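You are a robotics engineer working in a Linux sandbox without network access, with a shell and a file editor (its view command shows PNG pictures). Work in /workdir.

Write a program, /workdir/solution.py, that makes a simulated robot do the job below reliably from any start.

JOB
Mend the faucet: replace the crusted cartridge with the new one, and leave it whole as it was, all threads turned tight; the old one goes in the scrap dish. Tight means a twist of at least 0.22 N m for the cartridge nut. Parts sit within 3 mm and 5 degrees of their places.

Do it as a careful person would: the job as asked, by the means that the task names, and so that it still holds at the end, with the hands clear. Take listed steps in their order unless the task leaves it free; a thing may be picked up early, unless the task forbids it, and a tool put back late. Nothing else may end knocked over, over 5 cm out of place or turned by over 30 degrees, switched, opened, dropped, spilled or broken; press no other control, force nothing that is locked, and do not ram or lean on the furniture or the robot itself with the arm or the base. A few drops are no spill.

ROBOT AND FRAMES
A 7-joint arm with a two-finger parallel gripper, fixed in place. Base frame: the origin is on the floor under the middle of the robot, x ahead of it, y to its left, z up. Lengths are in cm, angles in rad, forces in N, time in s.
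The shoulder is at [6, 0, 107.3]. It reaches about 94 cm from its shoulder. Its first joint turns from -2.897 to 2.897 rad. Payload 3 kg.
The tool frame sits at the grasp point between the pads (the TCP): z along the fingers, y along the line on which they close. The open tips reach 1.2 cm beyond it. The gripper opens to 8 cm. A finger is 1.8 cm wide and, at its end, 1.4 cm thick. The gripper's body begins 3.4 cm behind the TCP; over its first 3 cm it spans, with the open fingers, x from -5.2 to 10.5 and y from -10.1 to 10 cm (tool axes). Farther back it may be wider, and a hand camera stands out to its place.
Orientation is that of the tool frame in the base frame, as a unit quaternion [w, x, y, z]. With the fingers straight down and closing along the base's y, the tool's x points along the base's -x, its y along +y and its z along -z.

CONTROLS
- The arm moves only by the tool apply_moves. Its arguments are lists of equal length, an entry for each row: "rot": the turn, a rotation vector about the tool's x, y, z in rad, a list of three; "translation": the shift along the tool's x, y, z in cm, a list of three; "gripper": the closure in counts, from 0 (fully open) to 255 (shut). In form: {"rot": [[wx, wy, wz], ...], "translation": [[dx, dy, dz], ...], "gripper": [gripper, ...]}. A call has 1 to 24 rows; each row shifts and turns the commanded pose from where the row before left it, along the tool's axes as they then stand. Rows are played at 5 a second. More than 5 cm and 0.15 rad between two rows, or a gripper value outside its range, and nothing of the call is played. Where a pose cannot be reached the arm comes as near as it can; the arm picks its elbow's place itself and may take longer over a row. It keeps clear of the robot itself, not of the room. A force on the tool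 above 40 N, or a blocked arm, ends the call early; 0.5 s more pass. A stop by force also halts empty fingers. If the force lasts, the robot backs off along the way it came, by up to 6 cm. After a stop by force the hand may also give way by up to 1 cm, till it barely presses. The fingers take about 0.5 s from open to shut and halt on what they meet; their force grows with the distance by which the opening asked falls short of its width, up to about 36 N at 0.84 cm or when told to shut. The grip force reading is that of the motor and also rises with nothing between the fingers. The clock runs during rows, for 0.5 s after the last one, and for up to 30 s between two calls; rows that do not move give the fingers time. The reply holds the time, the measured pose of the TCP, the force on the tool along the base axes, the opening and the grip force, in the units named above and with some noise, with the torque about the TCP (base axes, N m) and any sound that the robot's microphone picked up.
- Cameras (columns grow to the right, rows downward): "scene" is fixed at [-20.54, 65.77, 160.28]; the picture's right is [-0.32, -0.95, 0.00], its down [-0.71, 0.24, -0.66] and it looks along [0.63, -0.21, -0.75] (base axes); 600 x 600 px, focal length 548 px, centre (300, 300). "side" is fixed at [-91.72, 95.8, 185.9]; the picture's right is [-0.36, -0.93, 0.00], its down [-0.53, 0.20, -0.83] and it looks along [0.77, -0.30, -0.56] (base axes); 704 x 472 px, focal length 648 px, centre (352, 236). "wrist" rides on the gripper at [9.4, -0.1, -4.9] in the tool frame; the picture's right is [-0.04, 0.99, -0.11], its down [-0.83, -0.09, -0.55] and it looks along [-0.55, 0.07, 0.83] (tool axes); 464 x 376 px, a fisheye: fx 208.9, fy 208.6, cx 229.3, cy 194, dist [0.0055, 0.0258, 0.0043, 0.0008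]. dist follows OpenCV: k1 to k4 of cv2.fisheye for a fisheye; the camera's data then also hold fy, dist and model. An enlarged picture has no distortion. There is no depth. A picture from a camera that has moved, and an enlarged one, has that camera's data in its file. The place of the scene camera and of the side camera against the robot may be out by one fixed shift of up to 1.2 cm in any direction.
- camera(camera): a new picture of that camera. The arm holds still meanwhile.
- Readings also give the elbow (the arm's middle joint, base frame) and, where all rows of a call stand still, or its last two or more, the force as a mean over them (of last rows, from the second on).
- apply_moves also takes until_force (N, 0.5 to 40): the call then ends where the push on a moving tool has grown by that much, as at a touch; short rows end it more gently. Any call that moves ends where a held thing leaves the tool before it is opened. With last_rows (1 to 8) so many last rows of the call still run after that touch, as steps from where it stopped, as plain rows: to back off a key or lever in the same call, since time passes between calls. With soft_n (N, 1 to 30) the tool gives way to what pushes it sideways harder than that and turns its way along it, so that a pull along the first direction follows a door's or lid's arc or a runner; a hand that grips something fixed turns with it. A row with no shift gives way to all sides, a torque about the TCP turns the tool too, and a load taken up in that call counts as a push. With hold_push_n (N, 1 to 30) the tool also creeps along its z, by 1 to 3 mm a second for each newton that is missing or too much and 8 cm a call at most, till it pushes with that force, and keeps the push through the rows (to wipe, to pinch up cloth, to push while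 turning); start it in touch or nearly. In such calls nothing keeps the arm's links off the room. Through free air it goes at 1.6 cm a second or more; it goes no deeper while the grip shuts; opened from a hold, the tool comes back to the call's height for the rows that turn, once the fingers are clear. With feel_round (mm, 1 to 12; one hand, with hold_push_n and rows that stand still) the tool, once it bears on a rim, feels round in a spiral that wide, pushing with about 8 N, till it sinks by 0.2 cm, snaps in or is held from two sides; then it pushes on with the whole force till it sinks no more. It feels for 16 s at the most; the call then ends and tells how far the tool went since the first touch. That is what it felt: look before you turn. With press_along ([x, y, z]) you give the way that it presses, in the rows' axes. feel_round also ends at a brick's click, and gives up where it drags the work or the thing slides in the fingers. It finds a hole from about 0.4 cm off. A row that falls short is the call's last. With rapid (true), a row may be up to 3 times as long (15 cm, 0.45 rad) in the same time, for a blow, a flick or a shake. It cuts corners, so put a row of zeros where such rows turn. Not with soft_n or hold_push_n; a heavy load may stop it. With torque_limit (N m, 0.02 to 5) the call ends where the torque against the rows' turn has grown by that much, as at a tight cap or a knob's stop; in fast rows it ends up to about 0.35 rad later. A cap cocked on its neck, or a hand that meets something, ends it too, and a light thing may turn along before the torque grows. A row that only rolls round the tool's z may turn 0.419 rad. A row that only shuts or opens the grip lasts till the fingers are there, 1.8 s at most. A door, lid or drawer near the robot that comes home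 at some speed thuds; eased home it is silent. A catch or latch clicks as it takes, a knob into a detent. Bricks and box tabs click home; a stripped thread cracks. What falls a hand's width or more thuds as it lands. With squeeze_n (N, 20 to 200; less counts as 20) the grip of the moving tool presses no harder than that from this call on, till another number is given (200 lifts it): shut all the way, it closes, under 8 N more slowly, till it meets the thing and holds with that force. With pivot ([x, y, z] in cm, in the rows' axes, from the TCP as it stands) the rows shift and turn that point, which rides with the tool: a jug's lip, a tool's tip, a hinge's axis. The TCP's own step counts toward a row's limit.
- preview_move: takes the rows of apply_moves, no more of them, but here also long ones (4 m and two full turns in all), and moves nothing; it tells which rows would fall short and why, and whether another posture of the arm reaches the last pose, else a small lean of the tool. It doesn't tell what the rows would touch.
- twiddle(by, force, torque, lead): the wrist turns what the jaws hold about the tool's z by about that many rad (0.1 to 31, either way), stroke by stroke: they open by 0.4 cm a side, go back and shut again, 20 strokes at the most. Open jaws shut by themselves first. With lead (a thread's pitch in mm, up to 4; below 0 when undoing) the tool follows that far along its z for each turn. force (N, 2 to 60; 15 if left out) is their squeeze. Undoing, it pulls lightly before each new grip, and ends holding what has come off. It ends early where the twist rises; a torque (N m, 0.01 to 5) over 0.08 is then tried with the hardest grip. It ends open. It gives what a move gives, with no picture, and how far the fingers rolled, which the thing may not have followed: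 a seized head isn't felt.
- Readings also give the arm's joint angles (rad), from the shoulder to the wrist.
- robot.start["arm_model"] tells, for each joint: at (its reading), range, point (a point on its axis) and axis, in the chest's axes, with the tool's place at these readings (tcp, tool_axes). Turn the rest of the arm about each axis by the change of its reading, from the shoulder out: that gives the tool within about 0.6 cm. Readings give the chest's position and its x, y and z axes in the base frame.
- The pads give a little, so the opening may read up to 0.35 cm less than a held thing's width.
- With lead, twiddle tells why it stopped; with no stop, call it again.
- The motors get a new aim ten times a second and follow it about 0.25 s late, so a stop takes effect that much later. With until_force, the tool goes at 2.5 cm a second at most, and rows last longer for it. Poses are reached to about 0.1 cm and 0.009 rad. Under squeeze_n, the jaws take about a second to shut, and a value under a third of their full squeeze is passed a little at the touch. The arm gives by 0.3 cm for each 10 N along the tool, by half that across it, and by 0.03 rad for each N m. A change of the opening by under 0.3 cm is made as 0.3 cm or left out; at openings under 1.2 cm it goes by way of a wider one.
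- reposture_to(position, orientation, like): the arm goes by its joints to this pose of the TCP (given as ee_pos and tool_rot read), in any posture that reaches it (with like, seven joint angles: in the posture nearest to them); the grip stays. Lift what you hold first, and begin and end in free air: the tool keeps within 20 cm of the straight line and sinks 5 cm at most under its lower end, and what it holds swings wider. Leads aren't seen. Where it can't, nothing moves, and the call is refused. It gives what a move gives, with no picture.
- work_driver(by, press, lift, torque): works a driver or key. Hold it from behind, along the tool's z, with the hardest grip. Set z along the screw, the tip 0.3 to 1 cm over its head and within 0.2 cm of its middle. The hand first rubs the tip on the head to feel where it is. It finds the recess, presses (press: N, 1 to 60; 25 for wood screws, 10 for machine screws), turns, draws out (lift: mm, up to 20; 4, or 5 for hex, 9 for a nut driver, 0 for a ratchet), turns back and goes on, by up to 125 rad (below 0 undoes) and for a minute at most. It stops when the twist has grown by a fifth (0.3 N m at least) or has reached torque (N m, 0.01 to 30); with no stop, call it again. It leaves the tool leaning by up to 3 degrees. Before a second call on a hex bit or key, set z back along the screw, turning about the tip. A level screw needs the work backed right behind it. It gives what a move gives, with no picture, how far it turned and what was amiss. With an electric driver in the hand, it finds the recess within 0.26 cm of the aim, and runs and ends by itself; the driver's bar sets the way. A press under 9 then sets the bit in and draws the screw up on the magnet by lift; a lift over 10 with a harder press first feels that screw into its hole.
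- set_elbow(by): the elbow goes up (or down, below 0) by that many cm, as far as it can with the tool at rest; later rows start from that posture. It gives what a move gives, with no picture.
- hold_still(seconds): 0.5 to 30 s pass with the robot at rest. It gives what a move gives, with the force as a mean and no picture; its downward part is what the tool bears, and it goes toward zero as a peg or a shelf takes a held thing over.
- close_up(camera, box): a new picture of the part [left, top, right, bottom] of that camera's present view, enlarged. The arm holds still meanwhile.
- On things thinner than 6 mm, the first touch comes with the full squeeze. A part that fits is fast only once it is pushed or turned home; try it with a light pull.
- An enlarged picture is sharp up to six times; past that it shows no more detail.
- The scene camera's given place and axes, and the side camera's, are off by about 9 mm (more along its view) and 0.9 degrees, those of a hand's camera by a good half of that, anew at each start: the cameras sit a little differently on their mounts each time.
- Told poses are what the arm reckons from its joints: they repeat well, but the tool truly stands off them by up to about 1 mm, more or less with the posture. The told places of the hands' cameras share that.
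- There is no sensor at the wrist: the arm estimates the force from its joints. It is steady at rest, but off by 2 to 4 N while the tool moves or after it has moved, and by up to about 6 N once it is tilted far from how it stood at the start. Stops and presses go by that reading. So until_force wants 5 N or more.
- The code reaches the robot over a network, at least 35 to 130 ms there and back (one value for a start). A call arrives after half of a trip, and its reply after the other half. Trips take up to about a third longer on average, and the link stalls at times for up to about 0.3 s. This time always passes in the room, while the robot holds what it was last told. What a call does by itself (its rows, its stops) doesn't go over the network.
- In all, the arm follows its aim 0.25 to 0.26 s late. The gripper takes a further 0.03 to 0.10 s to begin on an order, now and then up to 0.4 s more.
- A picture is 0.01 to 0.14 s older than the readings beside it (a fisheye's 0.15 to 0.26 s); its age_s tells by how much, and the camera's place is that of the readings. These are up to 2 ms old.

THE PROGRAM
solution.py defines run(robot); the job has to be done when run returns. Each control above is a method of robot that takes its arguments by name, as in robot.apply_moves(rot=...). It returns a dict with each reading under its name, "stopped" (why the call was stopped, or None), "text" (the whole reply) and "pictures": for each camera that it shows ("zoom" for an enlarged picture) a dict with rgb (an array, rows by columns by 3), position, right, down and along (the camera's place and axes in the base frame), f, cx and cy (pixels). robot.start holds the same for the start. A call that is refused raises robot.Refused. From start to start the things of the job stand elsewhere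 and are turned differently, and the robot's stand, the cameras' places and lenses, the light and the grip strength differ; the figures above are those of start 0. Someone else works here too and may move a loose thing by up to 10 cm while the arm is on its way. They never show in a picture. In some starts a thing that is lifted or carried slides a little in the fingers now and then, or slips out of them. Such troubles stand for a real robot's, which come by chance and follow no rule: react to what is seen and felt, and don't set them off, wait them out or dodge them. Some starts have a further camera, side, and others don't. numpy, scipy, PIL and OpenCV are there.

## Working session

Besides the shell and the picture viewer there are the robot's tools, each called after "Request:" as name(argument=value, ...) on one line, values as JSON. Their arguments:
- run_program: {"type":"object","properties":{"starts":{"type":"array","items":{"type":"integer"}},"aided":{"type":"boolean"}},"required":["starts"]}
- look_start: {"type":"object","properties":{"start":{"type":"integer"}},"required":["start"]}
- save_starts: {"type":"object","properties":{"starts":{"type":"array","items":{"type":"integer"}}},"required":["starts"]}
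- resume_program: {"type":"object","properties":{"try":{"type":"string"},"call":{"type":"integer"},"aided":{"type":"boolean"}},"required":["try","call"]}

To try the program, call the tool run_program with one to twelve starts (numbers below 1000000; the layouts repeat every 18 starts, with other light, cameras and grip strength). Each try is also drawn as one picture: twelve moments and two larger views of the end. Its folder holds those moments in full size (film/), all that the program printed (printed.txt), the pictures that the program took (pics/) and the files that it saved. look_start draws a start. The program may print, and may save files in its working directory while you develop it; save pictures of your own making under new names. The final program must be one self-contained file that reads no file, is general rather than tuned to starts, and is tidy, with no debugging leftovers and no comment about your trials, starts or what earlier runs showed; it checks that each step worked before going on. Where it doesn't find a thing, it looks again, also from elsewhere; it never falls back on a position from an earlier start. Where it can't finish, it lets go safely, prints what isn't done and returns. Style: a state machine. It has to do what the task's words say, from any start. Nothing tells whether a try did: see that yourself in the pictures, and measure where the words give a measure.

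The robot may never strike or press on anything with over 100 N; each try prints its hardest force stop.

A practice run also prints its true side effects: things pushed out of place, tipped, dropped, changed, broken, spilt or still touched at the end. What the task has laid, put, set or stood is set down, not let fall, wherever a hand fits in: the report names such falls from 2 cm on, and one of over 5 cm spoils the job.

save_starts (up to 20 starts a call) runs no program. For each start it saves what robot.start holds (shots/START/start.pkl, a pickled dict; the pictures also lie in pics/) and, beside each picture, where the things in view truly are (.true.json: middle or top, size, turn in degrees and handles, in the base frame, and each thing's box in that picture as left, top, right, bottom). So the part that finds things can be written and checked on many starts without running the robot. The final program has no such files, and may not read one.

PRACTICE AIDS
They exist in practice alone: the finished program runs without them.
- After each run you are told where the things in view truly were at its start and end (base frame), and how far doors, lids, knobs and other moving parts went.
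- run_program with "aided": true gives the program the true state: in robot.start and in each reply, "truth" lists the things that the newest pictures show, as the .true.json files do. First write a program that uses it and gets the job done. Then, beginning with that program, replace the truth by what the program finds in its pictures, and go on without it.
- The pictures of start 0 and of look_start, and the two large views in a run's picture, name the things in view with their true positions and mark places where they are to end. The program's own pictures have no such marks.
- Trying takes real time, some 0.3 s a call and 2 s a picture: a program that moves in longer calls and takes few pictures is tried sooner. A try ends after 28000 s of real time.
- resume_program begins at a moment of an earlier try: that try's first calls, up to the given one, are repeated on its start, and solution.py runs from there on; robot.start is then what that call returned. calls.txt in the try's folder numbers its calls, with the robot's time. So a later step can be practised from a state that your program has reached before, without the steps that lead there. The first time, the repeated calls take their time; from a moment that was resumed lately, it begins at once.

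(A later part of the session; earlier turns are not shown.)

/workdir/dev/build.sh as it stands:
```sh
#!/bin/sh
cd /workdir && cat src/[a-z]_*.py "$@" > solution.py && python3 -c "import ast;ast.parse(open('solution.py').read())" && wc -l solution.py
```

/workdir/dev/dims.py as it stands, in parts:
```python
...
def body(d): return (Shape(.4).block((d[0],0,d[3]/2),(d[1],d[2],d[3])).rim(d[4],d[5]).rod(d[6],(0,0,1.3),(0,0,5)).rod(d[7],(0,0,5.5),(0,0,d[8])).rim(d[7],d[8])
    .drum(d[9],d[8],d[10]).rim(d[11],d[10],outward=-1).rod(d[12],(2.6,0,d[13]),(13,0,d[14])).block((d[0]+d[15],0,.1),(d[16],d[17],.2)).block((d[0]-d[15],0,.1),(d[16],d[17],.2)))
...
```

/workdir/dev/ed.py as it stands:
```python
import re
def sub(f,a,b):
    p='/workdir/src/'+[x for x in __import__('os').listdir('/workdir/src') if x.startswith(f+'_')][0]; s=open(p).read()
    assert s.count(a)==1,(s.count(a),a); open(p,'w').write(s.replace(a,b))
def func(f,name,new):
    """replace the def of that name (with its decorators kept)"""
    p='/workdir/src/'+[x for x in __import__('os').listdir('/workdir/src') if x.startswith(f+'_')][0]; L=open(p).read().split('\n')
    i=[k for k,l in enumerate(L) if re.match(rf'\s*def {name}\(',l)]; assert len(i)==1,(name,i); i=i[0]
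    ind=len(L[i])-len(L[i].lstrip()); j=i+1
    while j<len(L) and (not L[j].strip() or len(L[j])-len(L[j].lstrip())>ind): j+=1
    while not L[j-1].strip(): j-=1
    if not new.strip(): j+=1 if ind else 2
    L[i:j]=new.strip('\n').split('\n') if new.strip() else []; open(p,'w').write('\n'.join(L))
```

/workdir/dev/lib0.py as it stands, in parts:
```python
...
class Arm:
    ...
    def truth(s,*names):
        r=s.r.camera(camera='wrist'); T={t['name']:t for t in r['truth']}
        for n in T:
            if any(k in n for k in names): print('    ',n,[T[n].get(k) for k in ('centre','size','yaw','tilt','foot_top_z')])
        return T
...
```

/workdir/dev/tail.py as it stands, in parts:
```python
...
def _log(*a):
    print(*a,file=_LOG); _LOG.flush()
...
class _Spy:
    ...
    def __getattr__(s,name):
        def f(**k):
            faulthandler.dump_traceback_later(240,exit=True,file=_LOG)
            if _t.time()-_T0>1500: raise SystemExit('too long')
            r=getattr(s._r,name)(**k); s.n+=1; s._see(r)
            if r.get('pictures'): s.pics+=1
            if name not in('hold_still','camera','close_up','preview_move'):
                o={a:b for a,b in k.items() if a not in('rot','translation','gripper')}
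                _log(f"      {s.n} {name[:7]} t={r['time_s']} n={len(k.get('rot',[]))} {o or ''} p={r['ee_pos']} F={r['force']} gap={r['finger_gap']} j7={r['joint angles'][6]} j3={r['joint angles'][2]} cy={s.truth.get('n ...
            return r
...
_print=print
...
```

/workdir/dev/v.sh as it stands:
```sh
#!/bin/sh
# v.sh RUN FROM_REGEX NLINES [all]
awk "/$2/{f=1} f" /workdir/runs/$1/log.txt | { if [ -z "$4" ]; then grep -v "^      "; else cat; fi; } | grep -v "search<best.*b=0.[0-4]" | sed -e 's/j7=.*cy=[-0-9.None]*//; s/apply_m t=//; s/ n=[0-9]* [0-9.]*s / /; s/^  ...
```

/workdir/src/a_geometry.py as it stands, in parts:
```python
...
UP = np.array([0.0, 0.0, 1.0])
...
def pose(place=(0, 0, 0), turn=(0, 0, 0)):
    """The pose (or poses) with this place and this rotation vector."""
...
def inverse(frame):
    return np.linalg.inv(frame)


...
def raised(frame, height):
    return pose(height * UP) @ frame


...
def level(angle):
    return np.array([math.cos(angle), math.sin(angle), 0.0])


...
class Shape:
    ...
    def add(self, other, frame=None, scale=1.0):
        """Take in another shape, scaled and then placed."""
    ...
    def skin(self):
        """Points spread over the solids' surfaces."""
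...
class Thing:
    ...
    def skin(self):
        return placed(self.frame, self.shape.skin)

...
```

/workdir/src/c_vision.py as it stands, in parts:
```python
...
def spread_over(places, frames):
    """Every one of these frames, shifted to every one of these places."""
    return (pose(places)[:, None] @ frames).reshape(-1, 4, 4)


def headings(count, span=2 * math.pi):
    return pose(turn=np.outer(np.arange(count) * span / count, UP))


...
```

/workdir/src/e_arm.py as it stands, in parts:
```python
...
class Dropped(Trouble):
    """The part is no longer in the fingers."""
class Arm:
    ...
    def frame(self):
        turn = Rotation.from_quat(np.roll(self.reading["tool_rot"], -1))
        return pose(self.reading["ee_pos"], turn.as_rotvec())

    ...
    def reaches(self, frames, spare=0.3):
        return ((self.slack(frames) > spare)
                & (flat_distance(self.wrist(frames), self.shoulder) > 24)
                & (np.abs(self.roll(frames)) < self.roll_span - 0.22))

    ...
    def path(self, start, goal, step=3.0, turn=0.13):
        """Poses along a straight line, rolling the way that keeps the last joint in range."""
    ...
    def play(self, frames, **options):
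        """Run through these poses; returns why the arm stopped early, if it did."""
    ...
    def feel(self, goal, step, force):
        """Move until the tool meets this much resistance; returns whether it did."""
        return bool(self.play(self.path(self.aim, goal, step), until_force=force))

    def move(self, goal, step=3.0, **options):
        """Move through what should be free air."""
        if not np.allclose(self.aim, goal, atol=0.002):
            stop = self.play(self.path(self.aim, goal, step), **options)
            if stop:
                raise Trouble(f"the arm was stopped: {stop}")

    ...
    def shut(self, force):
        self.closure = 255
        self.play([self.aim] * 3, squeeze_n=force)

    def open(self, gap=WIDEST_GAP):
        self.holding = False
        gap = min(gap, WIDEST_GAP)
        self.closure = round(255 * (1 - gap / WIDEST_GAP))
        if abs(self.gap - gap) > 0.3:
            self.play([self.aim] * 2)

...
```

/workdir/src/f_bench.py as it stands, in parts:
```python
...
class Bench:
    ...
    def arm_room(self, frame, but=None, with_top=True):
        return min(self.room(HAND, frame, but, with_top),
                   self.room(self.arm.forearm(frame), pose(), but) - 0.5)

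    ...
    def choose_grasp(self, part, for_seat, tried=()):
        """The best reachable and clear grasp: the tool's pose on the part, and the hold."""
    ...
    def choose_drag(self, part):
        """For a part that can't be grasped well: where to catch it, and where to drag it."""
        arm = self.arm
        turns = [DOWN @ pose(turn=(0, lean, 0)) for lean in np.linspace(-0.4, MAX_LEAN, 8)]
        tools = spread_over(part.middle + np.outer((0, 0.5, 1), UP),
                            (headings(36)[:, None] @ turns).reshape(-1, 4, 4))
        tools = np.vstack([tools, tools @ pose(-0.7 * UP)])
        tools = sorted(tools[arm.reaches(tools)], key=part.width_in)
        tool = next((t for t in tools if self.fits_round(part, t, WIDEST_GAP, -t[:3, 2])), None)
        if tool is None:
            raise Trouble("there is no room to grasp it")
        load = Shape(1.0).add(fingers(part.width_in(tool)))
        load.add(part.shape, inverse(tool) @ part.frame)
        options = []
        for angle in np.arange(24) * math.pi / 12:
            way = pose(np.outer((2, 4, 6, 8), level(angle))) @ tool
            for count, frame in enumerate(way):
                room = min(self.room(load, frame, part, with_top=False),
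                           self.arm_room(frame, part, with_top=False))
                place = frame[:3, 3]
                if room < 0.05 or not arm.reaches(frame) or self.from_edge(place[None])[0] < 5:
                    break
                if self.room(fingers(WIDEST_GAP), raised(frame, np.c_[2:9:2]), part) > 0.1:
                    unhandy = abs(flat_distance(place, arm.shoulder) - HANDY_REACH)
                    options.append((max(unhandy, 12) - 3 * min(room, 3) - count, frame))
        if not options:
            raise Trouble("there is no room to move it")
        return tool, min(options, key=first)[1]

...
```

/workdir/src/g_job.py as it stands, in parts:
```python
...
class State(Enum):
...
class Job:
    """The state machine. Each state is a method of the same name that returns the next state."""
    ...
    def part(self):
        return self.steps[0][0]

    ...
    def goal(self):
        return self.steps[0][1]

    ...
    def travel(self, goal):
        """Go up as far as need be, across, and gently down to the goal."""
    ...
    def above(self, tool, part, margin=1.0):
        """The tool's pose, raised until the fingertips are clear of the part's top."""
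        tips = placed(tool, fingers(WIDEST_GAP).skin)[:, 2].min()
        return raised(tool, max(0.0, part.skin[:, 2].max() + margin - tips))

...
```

```bash
cd /workdir && cat > /tmp/e.py <<'EOF'
exec(open('/workdir/dev/ed.py').read())
sub('f','''        tools = spread_over(part.middle + np.outer((0, 0.5, 1), UP),
                            (headings(36)[:, None] @ turns).reshape(-1, 4, 4))
''','''        places = [place + height * UP for height in (0, 0.5, 1)
                  for place in (part.middle, (part.skin.min(0) + part.skin.max(0)) / 2)]
        tools = spread_over(places, (headings(36)[:, None] @ turns).reshape(-1, 4, 4))
''')
EOF
python3 /tmp/e.py; sed -i 's/_t.time()-_T0>1500/_t.time()-_T0>3600/' dev/tail.py; cat > dev/x4.py <<'EOF'

# ======== recovery test: let go of parts on purpose ========
_travel=Job.travel; _done=set(); _rng=[None]; _plan=[]
def _tr(j,goal):
    arm=j.arm
    if _rng[0] is None:
        _rng[0]=np.random.default_rng(int(abs(j.bench.body.place[0])*1000)); _plan.extend(_rng[0].choice(np.arange(1,9),3,replace=False))
    r=_rng[0]
    if arm.holding and len(j.steps) in _plan and len(j.steps) not in _done:
        _done.add(len(j.steps))
        t=r.uniform(.35,.65); p=(1-t)*arm.aim[:3,3]+t*goal[:3,3]; p[2]=j.bench.height+17
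        mid=arm.aim.copy(); mid[:3,3]=p; _travel(j,mid)
        for _ in range(20):
            g=mid@pose(turn=(0,r.uniform(-.8,.9),0))
            if arm.reaches(g) and j.bench.arm_room(g,j.part)>2: arm.move(g); break
        arm.open(); arm.move(mid); arm.shut(28)
        raise Dropped('TEST let go')
    return _travel(j,goal)
Job.travel=_tr
EOF
dev/build.sh dev/tail.py dev/x4.py
```

```text
1903 solution.py
```

Request:
run_program(starts=[124,125,126,127,128,129,130,131,132,133,134,135], aided=true)

```text
start 124: the program ran to its end; ended at 976 s after 496 calls; force stops 0; side effects: none; picture: runs/048_start124/film.png
truly, at the start (base frame, cm): new cartridge middle [31.4, 75.4, 76.9], turned -117.0 degrees; faucet shroud middle [34.6, 46.2, 81.9], turned -48.0 degrees; faucet lever middle [37.1, 43.5, 85.4], turned -48.0 degrees; faucet scrap top [62.2, 20.0, 73.9], turned -68.0 degrees
truly, at the end (base frame, cm): new cartridge middle [34.5, 46.1, 82.5], turned -47.0 degrees; faucet shroud middle [34.6, 46.2, 81.9], turned -53.0 degrees; faucet lever middle [37.1, 43.5, 85.4], turned -48.0 degrees; crusted cartridge middle [62.0, 20.1, 77.3], turned -30.0 degrees; faucet scrap top [62.2, 20.0, 73.9], turned -68.0 degrees; leaflet middle [64.6, 53.9, 86.7], turned -68.0 degrees
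park (shroud): TEST let go
insert (new cartridge): TEST let go
insert (cartridge nut): TEST let go
The faucet is mended.
calls 496 pics 84 real 703

start 125: the program ran to its end; ended at 1150 s after 597 calls; force stops 0; side effects: none; picture: runs/048_start125/film.png
truly, at the start (base frame, cm): new cartridge middle [10.7, 56.3, 76.7], turned 69.0 degrees; faucet shroud middle [26.0, 54.0, 81.5], turned -44.0 degrees; faucet lever middle [28.5, 51.6, 84.8], turned -44.0 degrees; faucet scrap top [39.0, 24.3, 73.8], turned -69.0 degrees; scrap dish middle [39.0, 24.3, 74.9], turned -69.0 degrees; leaflet middle [43.3, 67.2, 86.2], turned -31.0 degrees
truly, at the end (base frame, cm): new cartridge middle [25.9, 53.9, 82.1], turned -43.0 degrees; faucet shroud middle [26.0, 54.0, 81.5], turned -54.0 degrees; faucet lever middle [28.5, 51.5, 84.8], turned -44.0 degrees; crusted cartridge middle [38.8, 24.5, 77.1], turned -100.0 degrees; faucet scrap top [39.0, 24.3, 73.8], turned -69.0 degrees; leaflet middle [43.3, 67.2, 86.2], turned -31.0 degrees
lift (shroud): it slipped out of the fingers
park (cartridge nut): TEST let go
scrap (crusted cartridge): TEST let go
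lift (new cartridge): it slipped out of the fingers
insert (new cartridge): TEST let go
approach (lever): it is not where it was
The faucet is mended.
calls 597 pics 103 real 839

start 126: the program ran to its end; ended at 1033 s after 540 calls; force stops 0; side effects: faucet nut on the floor; picture: runs/048_start126/film.png
truly, at the start (base frame, cm): new cartridge middle [33.4, 69.1, 77.1], turned -175.0 degrees; faucet shroud middle [36.0, 55.2, 81.9], turned -43.0 degrees; faucet lever middle [38.6, 52.8, 85.2], turned -43.0 degrees; faucet scrap top [41.8, 30.5, 74.2], turned -30.0 degrees
truly, at the end (base frame, cm): new cartridge middle [33.4, 69.1, 77.1], turned -175.0 degrees; faucet shroud middle [20.4, 71.2, 75.6], turned -72.0 degrees; faucet lever middle [17.6, 57.2, 75.2], turned -60.0 degrees; crusted cartridge middle [35.9, 55.0, 82.5], turned -43.0 degrees; faucet scrap top [37.5, 25.2, 74.2], turned -77.0 degrees; scrap dish middle [37.5, 25.2, 75.2], turned -77.0 degrees
park (shroud): TEST let go
park (cartridge nut): TEST let go
drag (cartridge nut): the arm was stopped: stopped in row 12: the force on the tool changed by as much as was asked; the commanded pose now lies on the row's line, as far along as the tool got
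release (cartridge nut): it is not where it was
seek (cartridge nut): the fingers didn't close on it
Not done: the cartridge nut is not set aside.
Not done: the crusted cartridge is not put in the scrap dish.
Not done: the new cartridge is not fitted.
Not done: the cartridge nut is not fitted.
Not done: the shroud is not fitted.
Not done: the lever is not fitted.
calls 540 pics 106 real 786

start 127: the program ran to its end; ended at 1001 s after 504 calls; force stops 0; side effects: none; picture: runs/048_start127/film.png
truly, at the start (base frame, cm): new cartridge middle [45.3, 21.9, 77.1], turned -180.0 degrees; faucet shroud middle [57.5, 9.1, 82.0], turned -97.0 degrees; faucet lever middle [57.0, 5.5, 85.4], turned -97.0 degrees; faucet scrap top [45.3, -12.7, 74.1], turned -76.0 degrees; scrap dish middle [45.3, -12.7, 75.1], turned -76.0 degrees
truly, at the end (base frame, cm): new cartridge middle [57.4, 9.1, 82.6], turned -97.0 degrees; faucet shroud middle [57.5, 9.1, 82.0], turned -100.0 degrees; faucet lever middle [57.1, 5.5, 85.4], turned -97.0 degrees; crusted cartridge middle [45.5, -12.4, 77.5], turned -160.0 degrees; faucet scrap top [45.3, -12.7, 74.1], turned -76.0 degrees; leaflet middle [80.6, 8.5, 86.8], turned -100.0 degrees; scrap dish middle [45.3, -12.7, 75.1], turned -76.0 degrees
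scrap (crusted cartridge): TEST let go
insert (cartridge nut): TEST let go
insert (lever): TEST let go
release (lever): it is not where it was
The faucet is mended.
calls 504 pics 87 real 770

start 128: the program ran to its end; ended at 295 s after 165 calls; force stops 0; side effects: faucet lever on the floor; picture: runs/048_start128/film.png
truly, at the start (base frame, cm): new cartridge middle [17.5, 71.1, 77.7], turned 33.0 degrees; faucet shroud middle [48.3, 56.5, 82.5], turned -47.0 degrees; faucet lever middle [50.7, 53.9, 85.7], turned -47.0 degrees; faucet scrap top [71.0, 30.5, 74.8], turned -8.0 degrees
truly, at the end (base frame, cm): new cartridge middle [17.5, 71.1, 77.7], turned 33.0 degrees; cartridge nut middle [48.3, 56.5, 82.6], turned -160.0 degrees; faucet shroud middle [48.3, 56.5, 82.5], turned -47.0 degrees; faucet lever middle [24.0, -7.2, 1.8], turned -119.0 degrees; crusted cartridge middle [48.3, 56.5, 83.1], turned -47.0 degrees; faucet scrap top [71.0, 30.5, 74.8], turned -8.0 degrees; leaflet middle [59.5, 74.2, 86.7], turned -55.0 degrees; scrap dish middle [71.0, 30.5, 75.8], turned -8.0 degrees
release (lever): it is not where it was
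seek (lever): it clings to a finger
release (lever): it is not where it was
seek (lever): the fingers didn't close on it
Not done: the lever is not set aside.
Not done: the shroud is not set aside.
Not done: the cartridge nut is not set aside.
Not done: the crusted cartridge is not put in the scrap dish.
Not done: the new cartridge is not fitted.
Not done: the cartridge nut is not fitted.
Not done: the shroud is not fitted.
Not done: the lever is not fitted.
calls 165 pics 36 real 277

start 129: the program ran to its end; ended at 1697 s after 938 calls; force stops 1, the hardest at 40 N; side effects: none; picture: runs/048_start129/film.png
truly, at the start (base frame, cm): new cartridge middle [18.2, 78.4, 77.6], turned -160.0 degrees; faucet shroud middle [30.4, 71.5, 82.4], turned -41.0 degrees; faucet lever middle [33.0, 69.2, 85.6], turned -41.0 degrees; faucet scrap top [46.6, 47.6, 74.8], turned -25.0 degrees; scrap dish middle [46.6, 47.6, 75.8], turned -25.0 degrees
truly, at the end (base frame, cm): new cartridge middle [30.3, 71.5, 82.9], turned -41.0 degrees; faucet shroud middle [30.4, 71.5, 82.4], turned 127.0 degrees; faucet lever middle [33.8, 62.0, 75.7], turned -6.0 degrees; crusted cartridge middle [46.7, 47.5, 78.0], turned 10.0 degrees; faucet scrap top [46.6, 47.6, 74.8], turned -25.0 degrees; scrap dish middle [46.6, 47.6, 75.8], turned -25.0 degrees; leaflet middle [60.5, 86.7, 88.2], turned -56.0 degrees
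park (shroud): TEST let go
insert (cartridge nut): TEST let go
release (cartridge nut): it is not where it was
insert (lever): TEST let go
approach (lever): the arm was stopped: stopped in row 7: the force on the tool changed by as much as was asked; the commanded pose now lies on the row's line, as far along as the tool got
approach (lever): the arm was stopped: stopped in row 8: the force on the tool changed by as much as was asked; the commanded pose now lies on the row's line, as far along as the tool got
approach (lever): the arm was stopped: stopped in row 8: the force on the tool changed by as much as was asked; the commanded pose now lies on the row's line, as far along as the tool got
approach (lever): the arm was stopped: stopped in row 7: the force on the tool changed by as much as was asked; the commanded pose now lies on the row's line, as far along as the tool got
approach (lever): the arm was stopped: stopped in row 7: the force on the tool changed by as much as was asked; the commanded pose now lies on the row's line, as far along as the tool got
approach (lever): the arm was stopped: stopped in row 7: the force on the tool changed by as much as was asked; the commanded pose now lies on the row's line, as far along as the tool got
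approach (lever): the arm was stopped: stopped in row 8: the force on the tool changed by as much as was asked; the commanded pose now lies on the row's line, as far along as the tool got
approach (lever): the arm was stopped: stopped in row 7: the force on the tool changed by as much as was asked; the commanded pose now lies on the row's line, as far along as the tool got
approach (lever): the arm was stopped: stopped in row 7: the force on the tool changed by as much as was asked; the commanded pose now lies on the row's line, as far along as the tool got
approach (lever): the arm was stopped: stopped in row 8: the force on the tool changed by as much as was asked; the commanded pose now lies on the row's line, as far along as the tool got
approach (lever): the arm was stopped: stopped in row 7: the force on the tool changed by as much as was asked; the commanded pose now lies on the row's line, as far along as the tool got
approach (lever): the arm was stopped: stopped in row 7: the force on the tool changed by as much as was asked; the commanded pose now lies on the row's line, as far along as the tool got
Not done: the lever is not fitted.
calls 938 pics 170 real 1231

start 130: the program ran to its end; ended at 1632 s after 919 calls; force stops 0; side effects: none; picture: runs/048_start130/film.png
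truly, at the start (base frame, cm): new cartridge middle [9.5, 64.8, 76.5], turned 90.0 degrees; faucet shroud middle [20.8, 52.5, 81.3], turned -36.0 degrees; faucet lever middle [23.6, 50.5, 84.5], turned -36.0 degrees; faucet scrap top [33.2, 29.5, 73.7], turned -47.0 degrees; scrap dish middle [33.2, 29.5, 74.7], turned -47.0 degrees; leaflet middle [41.5, 63.3, 86.6], turned -19.0 degrees
truly, at the end (base frame, cm): 
park (cartridge nut): TEST let go
insert (cartridge nut): TEST let go
release (cartridge nut): it is not where it was
insert (cartridge nut): it slipped out of the fingers
insert (shroud): TEST let go
park (shroud): something lies where it was to stand
lift (shroud): it slipped out of the fingers
insert (shroud): it slipped out of the fingers
park (shroud): it slipped out of the fingers
drag (shroud): there is no room to grasp it
drag (shroud): there is no room to grasp it
drag (shroud): there is no room to grasp it
drag (shroud): there is no room to grasp it
drag (shroud): there is no room to grasp it
drag (shroud): there is no room to grasp it
drag (shroud): there is no room to grasp it
drag (shroud): there is no room to grasp it
Not done: the shroud is not fitted.
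Not done: the lever is not fitted.
calls 919 pics 175 real 1120

start 131: the program ran to its end; ended at 1471 s after 758 calls; force stops 0; side effects: faucet nut on the floor; picture: runs/048_start131/film.png
truly, at the start (base frame, cm): new cartridge middle [14.8, 79.1, 77.9], turned -84.0 degrees; faucet shroud middle [37.1, 64.0, 82.8], turned -51.0 degrees; faucet lever middle [39.4, 61.2, 86.1], turned -51.0 degrees; faucet scrap top [50.2, 39.8, 74.9], turned 0.0 degrees
truly, at the end (base frame, cm): new cartridge middle [37.1, 63.9, 83.4], turned -51.0 degrees; faucet shroud middle [66.1, 37.5, 76.3], turned 29.0 degrees; faucet lever middle [11.9, 74.6, 75.9], turned 151.0 degrees; crusted cartridge middle [50.3, 40.0, 78.3], turned -10.0 degrees; faucet scrap top [50.6, 39.8, 74.9], turned -2.0 degrees; leaflet middle [61.6, 67.5, 88.6], turned -44.0 degrees; scrap dish middle [50.6, 39.8, 76.0], turned -2.0 degrees
park (shroud): TEST let go
release (shroud): it is not where it was
release (shroud): it is not where it was
seek (shroud): the fingers didn't close on it
insert (new cartridge): TEST let go
insert (cartridge nut): TEST let go
Not done: the cartridge nut is not fitted.
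Not done: the shroud is not fitted.
Not done: the lever is not fitted.
calls 758 pics 142 real 1100

start 132: the program ran to its end; ended at 584 s after 346 calls; force stops 0; side effects: faucet shroud on the floor; picture: runs/048_start132/film.png
truly, at the start (base frame, cm): new cartridge middle [14.6, 71.7, 77.5], turned 7.0 degrees; faucet shroud middle [26.6, 61.0, 82.4], turned -37.0 degrees; faucet lever middle [29.4, 58.8, 85.7], turned -37.0 degrees; faucet scrap top [39.8, 35.2, 74.6], turned -49.0 degrees
truly, at the end (base frame, cm): new cartridge middle [15.1, 71.5, 77.5], turned 9.0 degrees; cartridge nut middle [26.6, 61.0, 82.4], turned -37.0 degrees; faucet shroud middle [287.4, -89.7, 3.0], turned -29.0 degrees; faucet lever middle [58.6, 39.7, 75.6], turned -83.0 degrees; crusted cartridge middle [26.5, 60.9, 82.9], turned -37.0 degrees; faucet scrap top [39.8, 35.2, 74.6], turned -49.0 degrees
park (lever): TEST let go
approach (lever): the arm was stopped: stopped in row 8: the force on the tool changed by as much as was asked; the commanded pose now lies on the row's line, as far along as the tool got
release (lever): it is not where it was
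park (shroud): TEST let go
Not done: the shroud is not set aside.
Not done: the cartridge nut is not set aside.
Not done: the crusted cartridge is not put in the scrap dish.
Not done: the new cartridge is not fitted.
Not done: the cartridge nut is not fitted.
Not done: the shroud is not fitted.
Not done: the lever is not fitted.
calls 346 pics 69 real 478

start 133: the program ran to its end; ended at 840 s after 493 calls; force stops 0; side effects: none; picture: runs/048_start133/film.png
truly, at the start (base frame, cm): new cartridge middle [10.5, 51.1, 76.6], turned 115.0 degrees; faucet shroud middle [26.0, 54.0, 81.4], turned -49.0 degrees; faucet lever middle [28.3, 51.4, 84.6], turned -49.0 degrees; faucet scrap top [45.2, 33.5, 73.8], turned -93.0 degrees
truly, at the end (base frame, cm): new cartridge middle [8.2, 46.3, 76.6], turned 101.0 degrees; faucet shroud middle [26.0, 54.0, 81.4], turned -49.0 degrees; faucet lever middle [6.4, 51.4, 74.9], turned -179.0 degrees; crusted cartridge middle [25.9, 53.9, 81.9], turned -49.0 degrees; faucet scrap top [45.2, 33.5, 73.8], turned -93.0 degrees; leaflet middle [38.1, 76.4, 86.4], turned -55.0 degrees
ies on the row's line, as far along as the tool got
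approach (lever): the arm was stopped: stopped in row 11: the force on the tool changed by as much as was asked; the commanded pose now lies on the row's line, as far along as the tool got
approach (lever): the arm was stopped: stopped in row 11: the force on the tool changed by as much as was asked; the commanded pose now lies on the row's line, as far along as the tool got
approach (lever): the arm was stopped: stopped in row 10: the force on the tool changed by as much as was asked; the commanded pose now lies on the row's line, as far along as the tool got
approach (lever): the arm was stopped: stopped in row 11: the force on the tool changed by as much as was asked; the commanded pose now lies on the row's line, as far along as the tool got
approach (lever): the arm was stopped: stopped in row 11: the force on the tool changed by as much as was asked; the commanded pose now lies on the row's line, as far along as the tool got
approach (lever): the arm was stopped: stopped in row 11: the force on the tool changed by as much as was asked; the commanded pose now lies on the row's line, as far along as the tool got
approach (lever): the arm was stopped: stopped in row 11: the force on the tool changed by as much as was asked; the commanded pose now lies on the row's line, as far along as the tool got
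approach (lever): the arm was stopped: stopped in row 11: the force on the tool changed by as much as was asked; the commanded pose now lies on the row's line, as far along as the tool got
approach (lever): the arm was stopped: stopped in row 11: the force on the tool changed by as much as was asked; the commanded pose now lies on the row's line, as far along as the tool got
approach (lever): the arm was stopped: stopped in row 11: the force on the tool changed by as much as was asked; the commanded pose now lies on the row's line, as far along as the tool got
approach (lever): the arm was stopped: stopped in row 11: the force on the tool changed by as much as was asked; the commanded pose now lies on the row's line, as far along as the tool got
Not done: the lever is not set aside.
Not done: the shroud is not set aside.
Not done: the cartridge nut is not set aside.
Not done: the crusted cartridge is not put in the scrap dish.
Not done: the new cartridge is not fitted.
Not done: the cartridge nut is not fitted.
Not done: the shroud is not fitted.
Not done: the lever is not fitted.
calls 493 pics 95 real 618

start 134: the program ran to its end; ended at 1488 s after 825 calls; force stops 0; side effects: none; picture: runs/048_start134/film.png
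truly, at the start (base frame, cm): new cartridge middle [5.2, 69.3, 76.4], turned 158.0 degrees; faucet shroud middle [37.3, 60.7, 81.1], turned -2.0 degrees; faucet lever middle [40.8, 60.6, 84.4], turned -2.0 degrees; faucet scrap top [63.6, 49.1, 73.6], turned 4.0 degrees
truly, at the end (base frame, cm): new cartridge middle [37.3, 60.5, 81.7], turned 0.0 degrees; faucet shroud middle [37.3, 60.7, 81.1], turned 151.0 degrees; faucet lever middle [40.8, 60.6, 84.4], turned -2.0 degrees; crusted cartridge middle [63.4, 48.6, 76.8], turned -10.0 degrees; faucet scrap top [63.6, 49.1, 73.6], turned 4.0 degrees; leaflet middle [40.5, 81.0, 86.7], turned -1.0 degrees; scrap dish middle [63.6, 49.1, 74.6], turned 4.0 degrees
scrap (crusted cartridge): TEST let go
insert (cartridge nut): TEST let go
approach (cartridge nut): the arm was stopped: stopped in row 8: the force on the tool changed by as much as was asked; the commanded pose now lies on the row's line, as far along as the tool got
approach (cartridge nut): the arm was stopped: stopped in row 8: the force on the tool changed by as much as was asked; the commanded pose now lies on the row's line, as far along as the tool got
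release (cartridge nut): it is not where it was
insert (cartridge nut): it slipped out of the fingers
insert (cartridge nut): it slipped out of the fingers
insert (shroud): TEST let go
The faucet is mended.
calls 825 pics 150 real 1103

start 135: the program ran to its end; ended at 1251 s after 677 calls; force stops 0; side effects: none; picture: runs/048_start135/film.png
truly, at the start (base frame, cm): new cartridge middle [24.9, 79.1, 77.5], turned -1.0 degrees; faucet shroud middle [34.7, 62.3, 82.5], turned -41.0 degrees; faucet lever middle [37.4, 59.9, 85.8], turned -41.0 degrees; faucet scrap top [63.8, 50.0, 74.5], turned -72.0 degrees
truly, at the end (base frame, cm): new cartridge middle [34.6, 62.2, 83.0], turned -41.0 degrees; faucet shroud middle [34.7, 62.3, 82.5], turned -32.0 degrees; faucet lever middle [37.4, 59.9, 85.8], turned -42.0 degrees; crusted cartridge middle [63.9, 50.3, 77.9], turned -100.0 degrees; faucet scrap top [63.8, 50.0, 74.5], turned -72.0 degrees; leaflet middle [48.9, 91.2, 88.1], turned -37.0 degrees; scrap dish middle [63.8, 50.0, 75.6], turned -72.0 degrees
scrap (crusted cartridge): TEST let go
park (new cartridge): TEST let go
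release (new cartridge): it is not where it was
insert (shroud): TEST let go
release (shroud): it is not where it was
The faucet is mended.
calls 677 pics 121 real 895
```

```bash
cd /workdir && dev/v.sh 048_start128 "^GRIP" 75 all | cut -c1-130
```

```text
GRIP n=40 lever (48.30,56.49,84.37) y-46.7 t0.2 TRUE (48.28,56.50,84.4) y-47.0 t0
41 75.0 n=2  p=[48.33, 56.51, 85.91] F=[-1.5, -1.0, -0.2] gap=4.49    
42 76.5 n=3 {'squeeze_n': 28} p=[48.32, 56.5, 85.9] F=[-1.5, -0.9, -0.3] gap=3.94    
LIFT n=42 lever (48.30,56.49,84.37) y-46.7 t0.2 TRUE (48.28,56.50,84.4) y-47.0 t0
43 79.3 n=11  p=[48.33, 56.54, 87.58] F=[0.8, -0.2, -4.2] gap=3.94  pop  
44 80.5 n=3  p=[48.28, 56.52, 88.86] F=[-1.7, -2.2, -4.6] gap=3.94    
inspect_grip pic11 b=0.80 (48.29,56.53,87.33) y-46.8 t0.6 TRUE (48.28,56.50,87.3) y-47.0 t0
inspect_grip pic11 b=0.88 (48.32,56.48,87.40) y-46.8 t1.3 TRUE (48.28,56.50,87.3) y-47.0 t0
PARK n=46 lever (48.32,56.48,87.40) y-46.8 t1.3 TRUE (48.28,56.50,87.3) y-47.0 t0
47 83.2 n=2  p=[48.31, 56.51, 90.82] F=[0.4, -0.5, -4.2] gap=3.94    
48 85.9 n=10  p=[30.82, 61.6, 90.73] F=[0.9, 1.9, -1.3] gap=3.94    
49 89.3 n=12 {'until_force': 10} p=[30.71, 61.41, 83.94] F=[1.9, -1.2, -2.1] gap=3.94    
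52 93.6 n=10 {'until_force': 8} p=[30.66, 61.51, 77.9] F=[-0.3, -0.7, -0.9] gap=3.94    
53 97.5 n=20 {'until_force': 6} p=[30.71, 61.59, 75.96] F=[-0.2, -0.8, 0.2] gap=3.94    stopped in row 17: the force on the tool c
RELEASE n=53 lever (30.75,61.57,74.38) y-59.9 t0.3 TRUE (30.73,61.57,74.3) y-60.0 t1
54 98.8 n=2  p=[30.71, 61.59, 75.93] F=[-0.5, -0.4, -1.0] gap=6.36    
55 100.4 n=5  p=[30.61, 61.57, 80.76] F=[-0.7, -0.5, -3.5] gap=6.36    
56 101.7 n=2  p=[30.61, 61.59, 80.86] F=[-0.2, 0.1, -4.3] gap=7.96    
confirm pic13 b=0.31 (31.86,61.91,74.38) y-60.0 t0.3 TRUE (32.33,62.57,79.3) y-60.0 t1
!! Trouble('it is not where it was')
SEEK n=58 lever (30.75,61.57,74.38) y-59.9 t0.3 TRUE (32.33,62.57,79.3) y-60.0 t1
59 105.1 n=7  p=[30.64, 61.55, 85.8] F=[0.9, -0.8, -6.9] gap=7.96    
on_a_finger pic14 b=0.78 (32.38,62.59,84.31) y-59.8 t1.4 TRUE (32.33,62.57,84.2) y-60.0 t1
62 107.8 n=2  p=[30.63, 61.55, 85.75] F=[1.1, -0.7, -6.8] gap=4.45    
63 109.3 n=3 {'squeeze_n': 28} p=[30.64, 61.55, 85.78] F=[0.8, -1.0, -3.8] gap=3.98    
!! Trouble('it clings to a finger')
LIFT n=63 lever (30.75,61.57,74.38) y-59.9 t0.3 TRUE (30.62,61.57,84.2) y-60.0 t1
64 110.5 n=3  p=[30.61, 61.54, 87.42] F=[-0.7, -0.8, -4.4] gap=3.98    
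INSERT n=64 lever (30.68,61.53,84.31) y-59.9 t0.4 TRUE (30.62,61.57,85.8) y-60.0 t1
65 111.8 n=3  p=[30.61, 61.56, 90.63] F=[-0.5, 0.4, -3.5] gap=3.98    
66 114.5 n=10  p=[48.16, 56.47, 90.72] F=[-1.5, -0.8, -3.7] gap=3.98    
67 115.9 n=4 {'until_force': 10} p=[48.33, 56.48, 88.65] F=[-0.9, -0.4, -1.7] gap=3.98    
inspect_grip pic15 b=0.81 (48.25,56.57,87.19) y-46.3 t0.2 TRUE (48.28,56.50,87.1) y-47.0 t1
inspect_grip pic15 b=0.86 (48.34,56.50,87.24) y-46.5 t0.3 TRUE (48.28,56.50,87.1) y-47.0 t1
70 118.5 n=2 {'until_force': 6} p=[48.33, 56.46, 88.08] F=[-0.2, -0.5, 0.5] gap=3.98    
71 119.3 n=1  p=[48.32, 56.47, 88.03] F=[0.0, -0.3, 0.7] gap=3.98    
72 123.5 n=19 {'until_force': 6} p=[48.29, 56.53, 86.02] F=[-2.3, -0.6, 0.5] gap=3.98    stopped in row 18: the force on the tool 
RELEASE n=72 lever (48.32,56.48,84.41) y-46.5 t0.0 TRUE (48.28,56.60,84.5) y-47.0 t0
73 129.4 n=2  p=[47.8, 56.01, 85.86] F=[-14.9, -19.1, 3.3] gap=5.95    
74 131.0 n=5  p=[48.31, 56.45, 90.78] F=[0.0, 0.1, -4.3] gap=6.39    
75 132.2 n=2  p=[48.32, 56.46, 90.76] F=[0.3, 0.1, -4.1] gap=7.99    
confirm pic16 b=0.35 (48.28,56.54,83.86) y-46.0 t0.6 TRUE (49.73,57.85,89.2) y-46.0 t1
!! Trouble('it is not where it was')
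SEEK n=77 lever (48.32,56.48,84.41) y-46.5 t0.0 TRUE (49.73,57.85,89.2) y-46.0 t1
78 135.8 n=7  p=[48.3, 56.41, 95.8] F=[-0.5, -1.6, -4.8] gap=7.99    
on_a_finger pic17 b=0.77 (49.75,57.86,94.32) y-46.3 t1.3 TRUE (49.73,57.75,94.2) y-46.0 t1
81 138.5 n=2  p=[48.3, 56.43, 95.78] F=[-0.4, -1.6, -4.3] gap=4.49  thud  
82 139.9 n=3 {'squeeze_n': 28} p=[48.3, 56.43, 95.78] F=[-0.4, -1.4, -4.2] gap=0.0    
!! Trouble("the fingers didn't close on it")
SEEK n=82 lever (48.32,56.48,84.41) y-46.5 t0.0 TRUE (24.40,-7.60,-0.5) y-112.0 t144
83 142.0 n=7  p=[48.35, 56.42, 100.73] F=[0.9, -0.3, -1.9] gap=0.0    
84 143.4 n=2  p=[48.35, 56.43, 100.73] F=[0.7, -0.3, -1.8] gap=7.99    
85 147.8 n=15  p=[48.41, 62.26, 100.78] F=[-0.4, -0.2, -2.0] gap=7.99    
86 148.6 n=1  p=[48.26, 62.54, 100.91] F=[1.1, -0.5, -2.1] gap=7.99    
87 150.9 n=7 {'until_force': 10} p=[48.32, 62.43, 96.71] F=[-1.3, -0.8, -1.3] gap=7.99    
90 156.7 n=19  p=[48.29, 56.48, 96.75] F=[-0.7, 1.0, -2.0] gap=7.99    
91 157.5 n=1 {'until_force': 10} p=[48.33, 56.48, 96.72] F=[0.1, 0.5, -3.1] gap=7.99    
94 162.3 n=14  p=[42.28, 56.52, 96.71] F=[-0.3, -0.8, -2.7] gap=7.99    
95 163.1 n=1 {'until_force': 10} p=[42.42, 56.48, 96.66] F=[-0.5, -0.8, -2.1] gap=7.99    
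98 170.7 n=5  p=[36.26, 56.79, 96.69] F=[0.3, -0.9, -1.3] gap=7.99    
99 172.3 n=4 {'until_force': 10} p=[36.16, 56.82, 94.31] F=[-1.2, -0.2, -0.3] gap=7.99    
102 177.6 n=17  p=[48.13, 44.75, 94.36] F=[-3.0, 0.8, -1.7] gap=7.99    
103 178.5 n=1 {'until_force': 10} p=[48.11, 44.86, 94.38] F=[-0.8, -0.8, -1.4] gap=7.99    
106 184.4 n=19  p=[54.26, 56.86, 94.35] F=[-1.0, -1.3, -0.4] gap=7.99    
107 185.2 n=1 {'until_force': 10} p=[54.14, 56.84, 94.38] F=[-0.3, -0.8, -2.3] gap=7.99    
best pic23 b=0.65 (48.42,55.98,74.88) y-41.5 t14.4 TRUE (24.00,-7.40,-0.1) y-115.0 t164
best pic23 b=0.51 (52.53,55.17,77.61) y-49.8 t106.6 TRUE (24.00,-7.40,-0.1) y-115.0 t164
110 197.5 n=10  p=[59.93, 56.34, 94.37] F=[-3.2, 0.9, -0.4] gap=7.99    
111 198.3 n=1 {'until_force': 10} p=[59.97, 56.34, 94.4] F=[-1.2, -0.2, -2.1] gap=7.99    
114 202.4 n=10  p=[53.99, 50.26, 94.49] F=[-0.3, 0.2, -2.7] gap=7.99    
115 203.3 n=1 {'until_force': 10} p=[54.01, 50.34, 94.31] F=[-0.1, -0.7, -1.9] gap=7.99    
118 208.8 n=18  p=[47.92, 62.37, 94.38] F=[0.9, -1.0, 0.3] gap=7.99    
119 209.7 n=1 {'until_force': 10} p=[48.0, 62.25, 94.32] F=[0.8, -0.4, -1.2] gap=7.99    
122 220.8 n=4  p=[36.63, 62.49, 94.36] F=[0.5, -0.1, -1.8] gap=7.99    
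123 221.7 n=1 {'until_force': 10} p=[36.67, 62.65, 94.37] F=[0.3, -1.0, -1.6] gap=7.99    
```

```bash
cd /workdir && cat dev/x2.py dev/cyc.py; for r in 032_start3 044_start114; do grep -B14 -m1 "clings\|not where it was\|Dropped" runs/$r/log.txt | grep "^[A-Z]\|squeeze\|inspect" | cut -c1-150; done
```

```text
# ==== experiment: cling rate by grip ====
object.__setattr__(SHROUD_KIND,'holds',(Hold(3.4,5.69),))
_cyc=[0]; _RES=[]; _rng=np.random.default_rng()
def _tf(j,name):
    t=j.robot.truth['faucet '+name]; c=np.array(t['centre']); y=math.radians(t['yaw'])
    if name=='lever': c=c-(t['size'][0]-t['size'][1])/2*level(y)
    return pose((c[0],c[1],t['foot_top_z'][0]),y*UP),t['tilt']
_ns=Job.next_step
def _next(j):
    a,b=j.arm,j.bench
    lever=int(b.body.place[0])%2==0
    if len(j.steps)!=(7 if lever else 6): return _ns(j)
    part=b.lever if lever else b.shroud; j.tried,j.setbacks=[],0; nm=part.name
    while _t.time()-_T0<800:
        h=_rng.uniform(1.0,2.6) if lever else _rng.choice([_rng.uniform(2.9,3.9),_rng.uniform(1.2,2.7)],p=[.7,.3])
        fr,tl=_tf(j,nm); fr[2,3]=b.height
        if tl>3: break
        tools=[fr@pose(h*b.size*UP,math.radians(k)*UP)@DOWN for k in ((0,180) if lever else range(0,360,10))]
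        want=_rng.uniform(0,1); tool=min(tools,key=lambda t:abs(a.roll(t)-want)); w=(4.2 if lever else 5.69)*b.size
        a.play(list(a.path(a.aim,raised(tool,4),2))+list(a.path(raised(tool,4),tool,1.5))+[tool])
        a.open(w+0.45); a.shut(28); a.holding=True; g0=a.gap
        hh=(a.frame[2,3]-b.height)/b.size; ht=(a.frame[2,3]-_tf(j,nm)[0][2,3])/b.size
        up=raised(tool,8)@pose(turn=0.3*UP)
        try:
            a.play([*a.path(tool,up,2),*a.path(up,raised(tool,1),2),*a.path(raised(tool,1),raised(tool,-0.1),0.4)])
        except Dropped:
            _log('CYC dropped'); j.steps.insert(0,(part,Goal.BENCH)); part.frame=fr; j.setbacks=1; return State.SEEK
        j.in_hand=inverse(a.frame)@_tf(j,nm)[0]
        a.open(w+2); a.move(raised(tool,4),2)
        cl=_tf(j,nm)[0][2,3]>b.height+1
        _log('CYC',nm,int(cl),round(hh,2),round(ht,2),g0); _RES.append(cl)
        part.frame=_tf(j,nm)[0]
        if cl:
            j.steps.insert(0,(part,Goal.BENCH)); j.width=w; a.open(w+0.45); a.shut(28); a.holding=j.clings=True
            return State.LIFT
    _print(nm,sum(_RES),len(_RES))
    return State.END
Job.next_step=_next
ATTEMPTS=14
def print(*a,**k): pass
import sys,collections,glob
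C=collections.defaultdict(lambda:[0,0])
for f in sys.argv[1:]:
    ev=[]
    for l in open(f+'/log.txt'):
        p=l.split()
        if l.startswith('CYC') and len(p)>3:
            k=(p[1],round(float(p[4]),1)); C[k][0]+=1; C[k][1]+=int(p[2])
            if int(p[2]): ev.append((p[1],p[3],p[4]))
    print(f,ev)
for n in ('lever','shroud'): print(n,' '.join(f'{k[1]}:{C[k][1]}/{C[k][0]}' for k in sorted(C) if k[0]==n))
PARK n=51 lever (30.32,71.49,86.92) y-41.1 t0.8 TRUE (30.36,71.50,87.2) y-41.0 t0
RELEASE n=58 lever (27.80,54.21,74.12) y19.9 t0.3 TRUE (27.81,54.30,74.4) y20.0 t1
      67 apply_m t=105.8 n=3 {'squeeze_n': 28} p=[27.82, 54.14, 80.46] F=[1.4, 1.1, 1.1] gap=3.96 j7=-2.262 j3=0.12 bias=0.06   
    search<inspect_grip pic11 b=0.74 (26.76,60.87,87.31) y-36.3 t0.5 n=4 0.6s TRUE (26.66,60.94,87.3) y-37.0 t0
    search<inspect_grip pic11 b=0.76 (26.69,60.88,87.28) y-36.7 t2.1 n=16 0.4s TRUE (26.66,60.94,87.3) y-37.0 t0
PARK n=44 lever (26.76,60.87,87.31) y-36.3 t0.5 TRUE (26.66,60.94,87.3) y-37.0 t0
RELEASE n=51 lever (1.62,68.52,74.27) y-39.3 t0.3 TRUE (1.48,68.68,74.2) y-40.0 t0
```

```bash
cd /workdir && cat > dev/x5.py <<'EOF'

# ==== experiment: lever cling by grip ====
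_rng=np.random.default_rng()
def _tf(j):
    t=j.robot.truth['faucet lever']; c=np.array(t['centre']); y=math.radians(t['yaw'])
    c=c-(t['size'][0]-t['size'][1])/2*level(y)
    return pose((c[0],c[1],t['foot_top_z'][0]),y*UP),t['tilt']
def _next(j):
    a,b=j.arm,j.bench; part=b.lever; w=4.2*b.size; n=k=0
    grasp,_=b.choose_grasp(part,False); base=part.frame@grasp
    j.travel(j.above(base,part)); a.open(w+2); a.move(base,.5); a.open(w+.6)
    while _t.time()-_T0<700:
        h=_rng.uniform(1.2,2.9); ang=_rng.choice([0,_rng.uniform(-20,20)]); sq=int(_rng.choice([28,36])); mode=_rng.choice(['grip','pop'])
        tool=raised(base,(h-1.65)*b.size)@pose(turn=math.radians(ang)*UP)
        a.play([*a.path(a.aim,tool,1),tool]); f0=np.array(a.reading['force'])
        a.shut(sq); g0=a.reading['finger_gap']; ht=(a.frame[2,3]-part.seat[2,3])/b.size
        if mode=='pop':
            a.play([*a.path(tool,raised(tool,1.2),.2),*a.path(raised(tool,1.2),raised(tool,.2),.4)])
            a.sounds=''
            for force in (20,29,36):
                a.feel(raised(tool,-0.6-0.045*force),0.15,force)
                if 'snap' in a.sounds: break
            a.move(tool,.5)
        a.open(w+.6); f=(np.array(a.reading['force'])-f0)@tool[:3,1]
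        cl=abs(f)>7; n+=1; k+=cl
        _log('CYC',mode,int(cl),round(ht,2),round(ang),sq,g0,round(w,2),round(f,1))
        if cl:
            side=tool@pose((0,np.sign(f)*.3,0)); a.move(side,.3); _log('  STRIP side',a.reading['force'])
            for d in (2.2,-2.2):
                s=a.feel(side@pose((d,0,0)),.2,25); _log('  STRIP slid',s,np.round((inverse(side)@a.frame)[:3,3],2),np.round(np.array(a.reading['force'])@tool[:3,:3],1))
                if not s: break
            a.open(w+2); _log('  STRIP opened',np.round(np.array(a.reading['force'])@tool[:3,:3],1))
            a.move(tool,.5); a.open(w+.6)
        if abs(_tf(j)[0][2,3]-part.seat[2,3])>.6: _print('lever left'); break
    _print('clings',k,'of',n)
    return State.END
Job.next_step=_next
ATTEMPTS=0
EOF
dev/build.sh dev/tail.py dev/x5.py
```

```text
1922 solution.py
```

Request:
run_program(starts=[128,114,3,129,132,110], aided=true)

```text
start 128: the program ran to its end; ended at 940 s after 553 calls; force stops 4, the hardest at 42 N; side effects: none; picture: runs/049_start128/film.png
truly, at the start (base frame, cm): new cartridge middle [17.5, 71.1, 77.7], turned 33.0 degrees; faucet shroud middle [48.3, 56.5, 82.5], turned -47.0 degrees; faucet lever middle [50.7, 53.9, 85.7], turned -47.0 degrees; faucet scrap top [71.0, 30.5, 74.8], turned -8.0 degrees
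truly, at the end (base frame, cm): new cartridge middle [17.5, 71.1, 77.7], turned 33.0 degrees; faucet shroud middle [48.3, 56.5, 82.5], turned -47.0 degrees; faucet lever middle [50.8, 53.9, 85.7], turned -46.0 degrees; faucet scrap top [71.0, 30.5, 74.8], turned -8.0 degrees; leaflet middle [59.5, 74.2, 86.7], turned -55.0 degrees; scrap dish middle [71.0, 30.5, 75.8], turned -8.0 degrees
clings 0 of 108
calls 553 pics 9 real 708

start 114: the program ran to its end; ended at 825 s after 480 calls; force stops 4, the hardest at 44 N; side effects: none; picture: runs/049_start114/film.png
truly, at the start (base frame, cm): new cartridge middle [14.5, 71.7, 77.5], turned 7.0 degrees; faucet shroud middle [26.6, 61.0, 82.4], turned -37.0 degrees; faucet lever middle [29.4, 58.9, 85.7], turned -37.0 degrees; faucet scrap top [39.8, 35.2, 74.6], turned -49.0 degrees; scrap dish middle [39.8, 35.2, 75.7], turned -49.0 degrees
truly, at the end (base frame, cm): new cartridge middle [14.5, 71.7, 77.5], turned 7.0 degrees; faucet shroud middle [26.6, 61.0, 82.4], turned -37.0 degrees; faucet lever middle [29.4, 58.9, 85.7], turned -38.0 degrees; faucet scrap top [39.8, 35.2, 74.6], turned -49.0 degrees; leaflet middle [41.5, 77.3, 87.3], turned -39.0 degrees; scrap dish middle [39.8, 35.2, 75.7], turned -49.0 degrees
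clings 0 of 89
calls 480 pics 9 real 704

start 3: the program ran to its end; ended at 860 s after 472 calls; force stops 7, the hardest at 59 N; side effects: none; picture: runs/049_start3/film.png
truly, at the start (base frame, cm): new cartridge middle [18.2, 78.4, 77.6], turned -160.0 degrees; faucet shroud middle [30.4, 71.5, 82.4], turned -41.0 degrees; faucet lever middle [33.0, 69.2, 85.6], turned -41.0 degrees; faucet scrap top [46.6, 47.6, 74.8], turned -25.0 degrees; scrap dish middle [46.6, 47.6, 75.8], turned -25.0 degrees
truly, at the end (base frame, cm): new cartridge middle [18.2, 78.4, 77.6], turned -160.0 degrees; faucet shroud middle [30.4, 71.5, 82.4], turned -41.0 degrees; faucet lever middle [33.0, 69.2, 85.6], turned -41.0 degrees; faucet scrap top [46.6, 47.6, 74.8], turned -25.0 degrees; scrap dish middle [46.6, 47.6, 75.8], turned -25.0 degrees; leaflet middle [60.5, 86.7, 88.2], turned -56.0 degrees
clings 0 of 88
calls 472 pics 9 real 710

start 129: the program ran to its end; ended at 282 s after 159 calls; force stops 1, the hardest at 42 N; side effects: none; picture: runs/049_start129/film.png
truly, at the start (base frame, cm): new cartridge middle [18.2, 78.4, 77.6], turned -160.0 degrees; faucet shroud middle [30.4, 71.5, 82.4], turned -41.0 degrees; faucet lever middle [33.0, 69.2, 85.6], turned -41.0 degrees; faucet scrap top [46.6, 47.6, 74.8], turned -25.0 degrees; scrap dish middle [46.6, 47.6, 75.8], turned -25.0 degrees
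truly, at the end (base frame, cm): new cartridge middle [18.2, 78.4, 77.6], turned -160.0 degrees; faucet shroud middle [30.4, 71.5, 82.4], turned -41.0 degrees; faucet lever middle [33.0, 69.2, 85.6], turned -41.0 degrees; faucet scrap top [46.6, 47.6, 74.8], turned -25.0 degrees; leaflet middle [60.5, 86.7, 88.2], turned -56.0 degrees; scrap dish middle [46.6, 47.6, 75.8], turned -25.0 degrees
next_step (lever): the arm fell short
Not done: the lever is not set aside.
Not done: the shroud is not set aside.
Not done: the cartridge nut is not set aside.
Not done: the crusted cartridge is not put in the scrap dish.
Not done: the new cartridge is not fitted.
Not done: the cartridge nut is not fitted.
Not done: the shroud is not fitted.
Not done: the lever is not fitted.
withdraw (lever): the arm fell short
calls 159 pics 9 real 239

start 132: the program ran to its end; ended at 908 s after 558 calls; force stops 6, the hardest at 46 N; side effects: none; picture: runs/049_start132/film.png
truly, at the start (base frame, cm): new cartridge middle [14.6, 71.7, 77.5], turned 7.0 degrees; faucet shroud middle [26.6, 61.0, 82.4], turned -37.0 degrees; faucet lever middle [29.4, 58.8, 85.7], turned -37.0 degrees; faucet scrap top [39.8, 35.2, 74.6], turned -49.0 degrees
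truly, at the end (base frame, cm): new cartridge middle [14.6, 71.7, 77.5], turned 7.0 degrees; faucet shroud middle [26.6, 61.0, 82.4], turned -37.0 degrees; faucet lever middle [29.5, 58.9, 85.7], turned -37.0 degrees; faucet scrap top [39.8, 35.2, 74.6], turned -49.0 degrees; leaflet middle [41.5, 77.3, 87.3], turned -39.0 degrees; scrap dish middle [39.8, 35.2, 75.7], turned -49.0 degrees
clings 0 of 111
calls 558 pics 9 real 703

start 110: the program ran to its end; ended at 890 s after 519 calls; force stops 4, the hardest at 42 N; side effects: none; picture: runs/049_start110/film.png
truly, at the start (base frame, cm): new cartridge middle [17.5, 71.1, 77.7], turned 33.0 degrees; faucet shroud middle [48.3, 56.5, 82.5], turned -47.0 degrees; faucet lever middle [50.7, 53.9, 85.7], turned -47.0 degrees; faucet scrap top [71.0, 30.5, 74.8], turned -8.0 degrees
truly, at the end (base frame, cm): new cartridge middle [17.5, 71.1, 77.7], turned 33.0 degrees; faucet shroud middle [48.3, 56.5, 82.5], turned -47.0 degrees; faucet lever middle [50.7, 53.9, 85.7], turned -48.0 degrees; faucet scrap top [71.0, 30.5, 74.8], turned -8.0 degrees; leaflet middle [59.5, 74.2, 86.7], turned -55.0 degrees; scrap dish middle [71.0, 30.5, 75.8], turned -8.0 degrees
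clings 0 of 96
calls 519 pics 9 real 700
```

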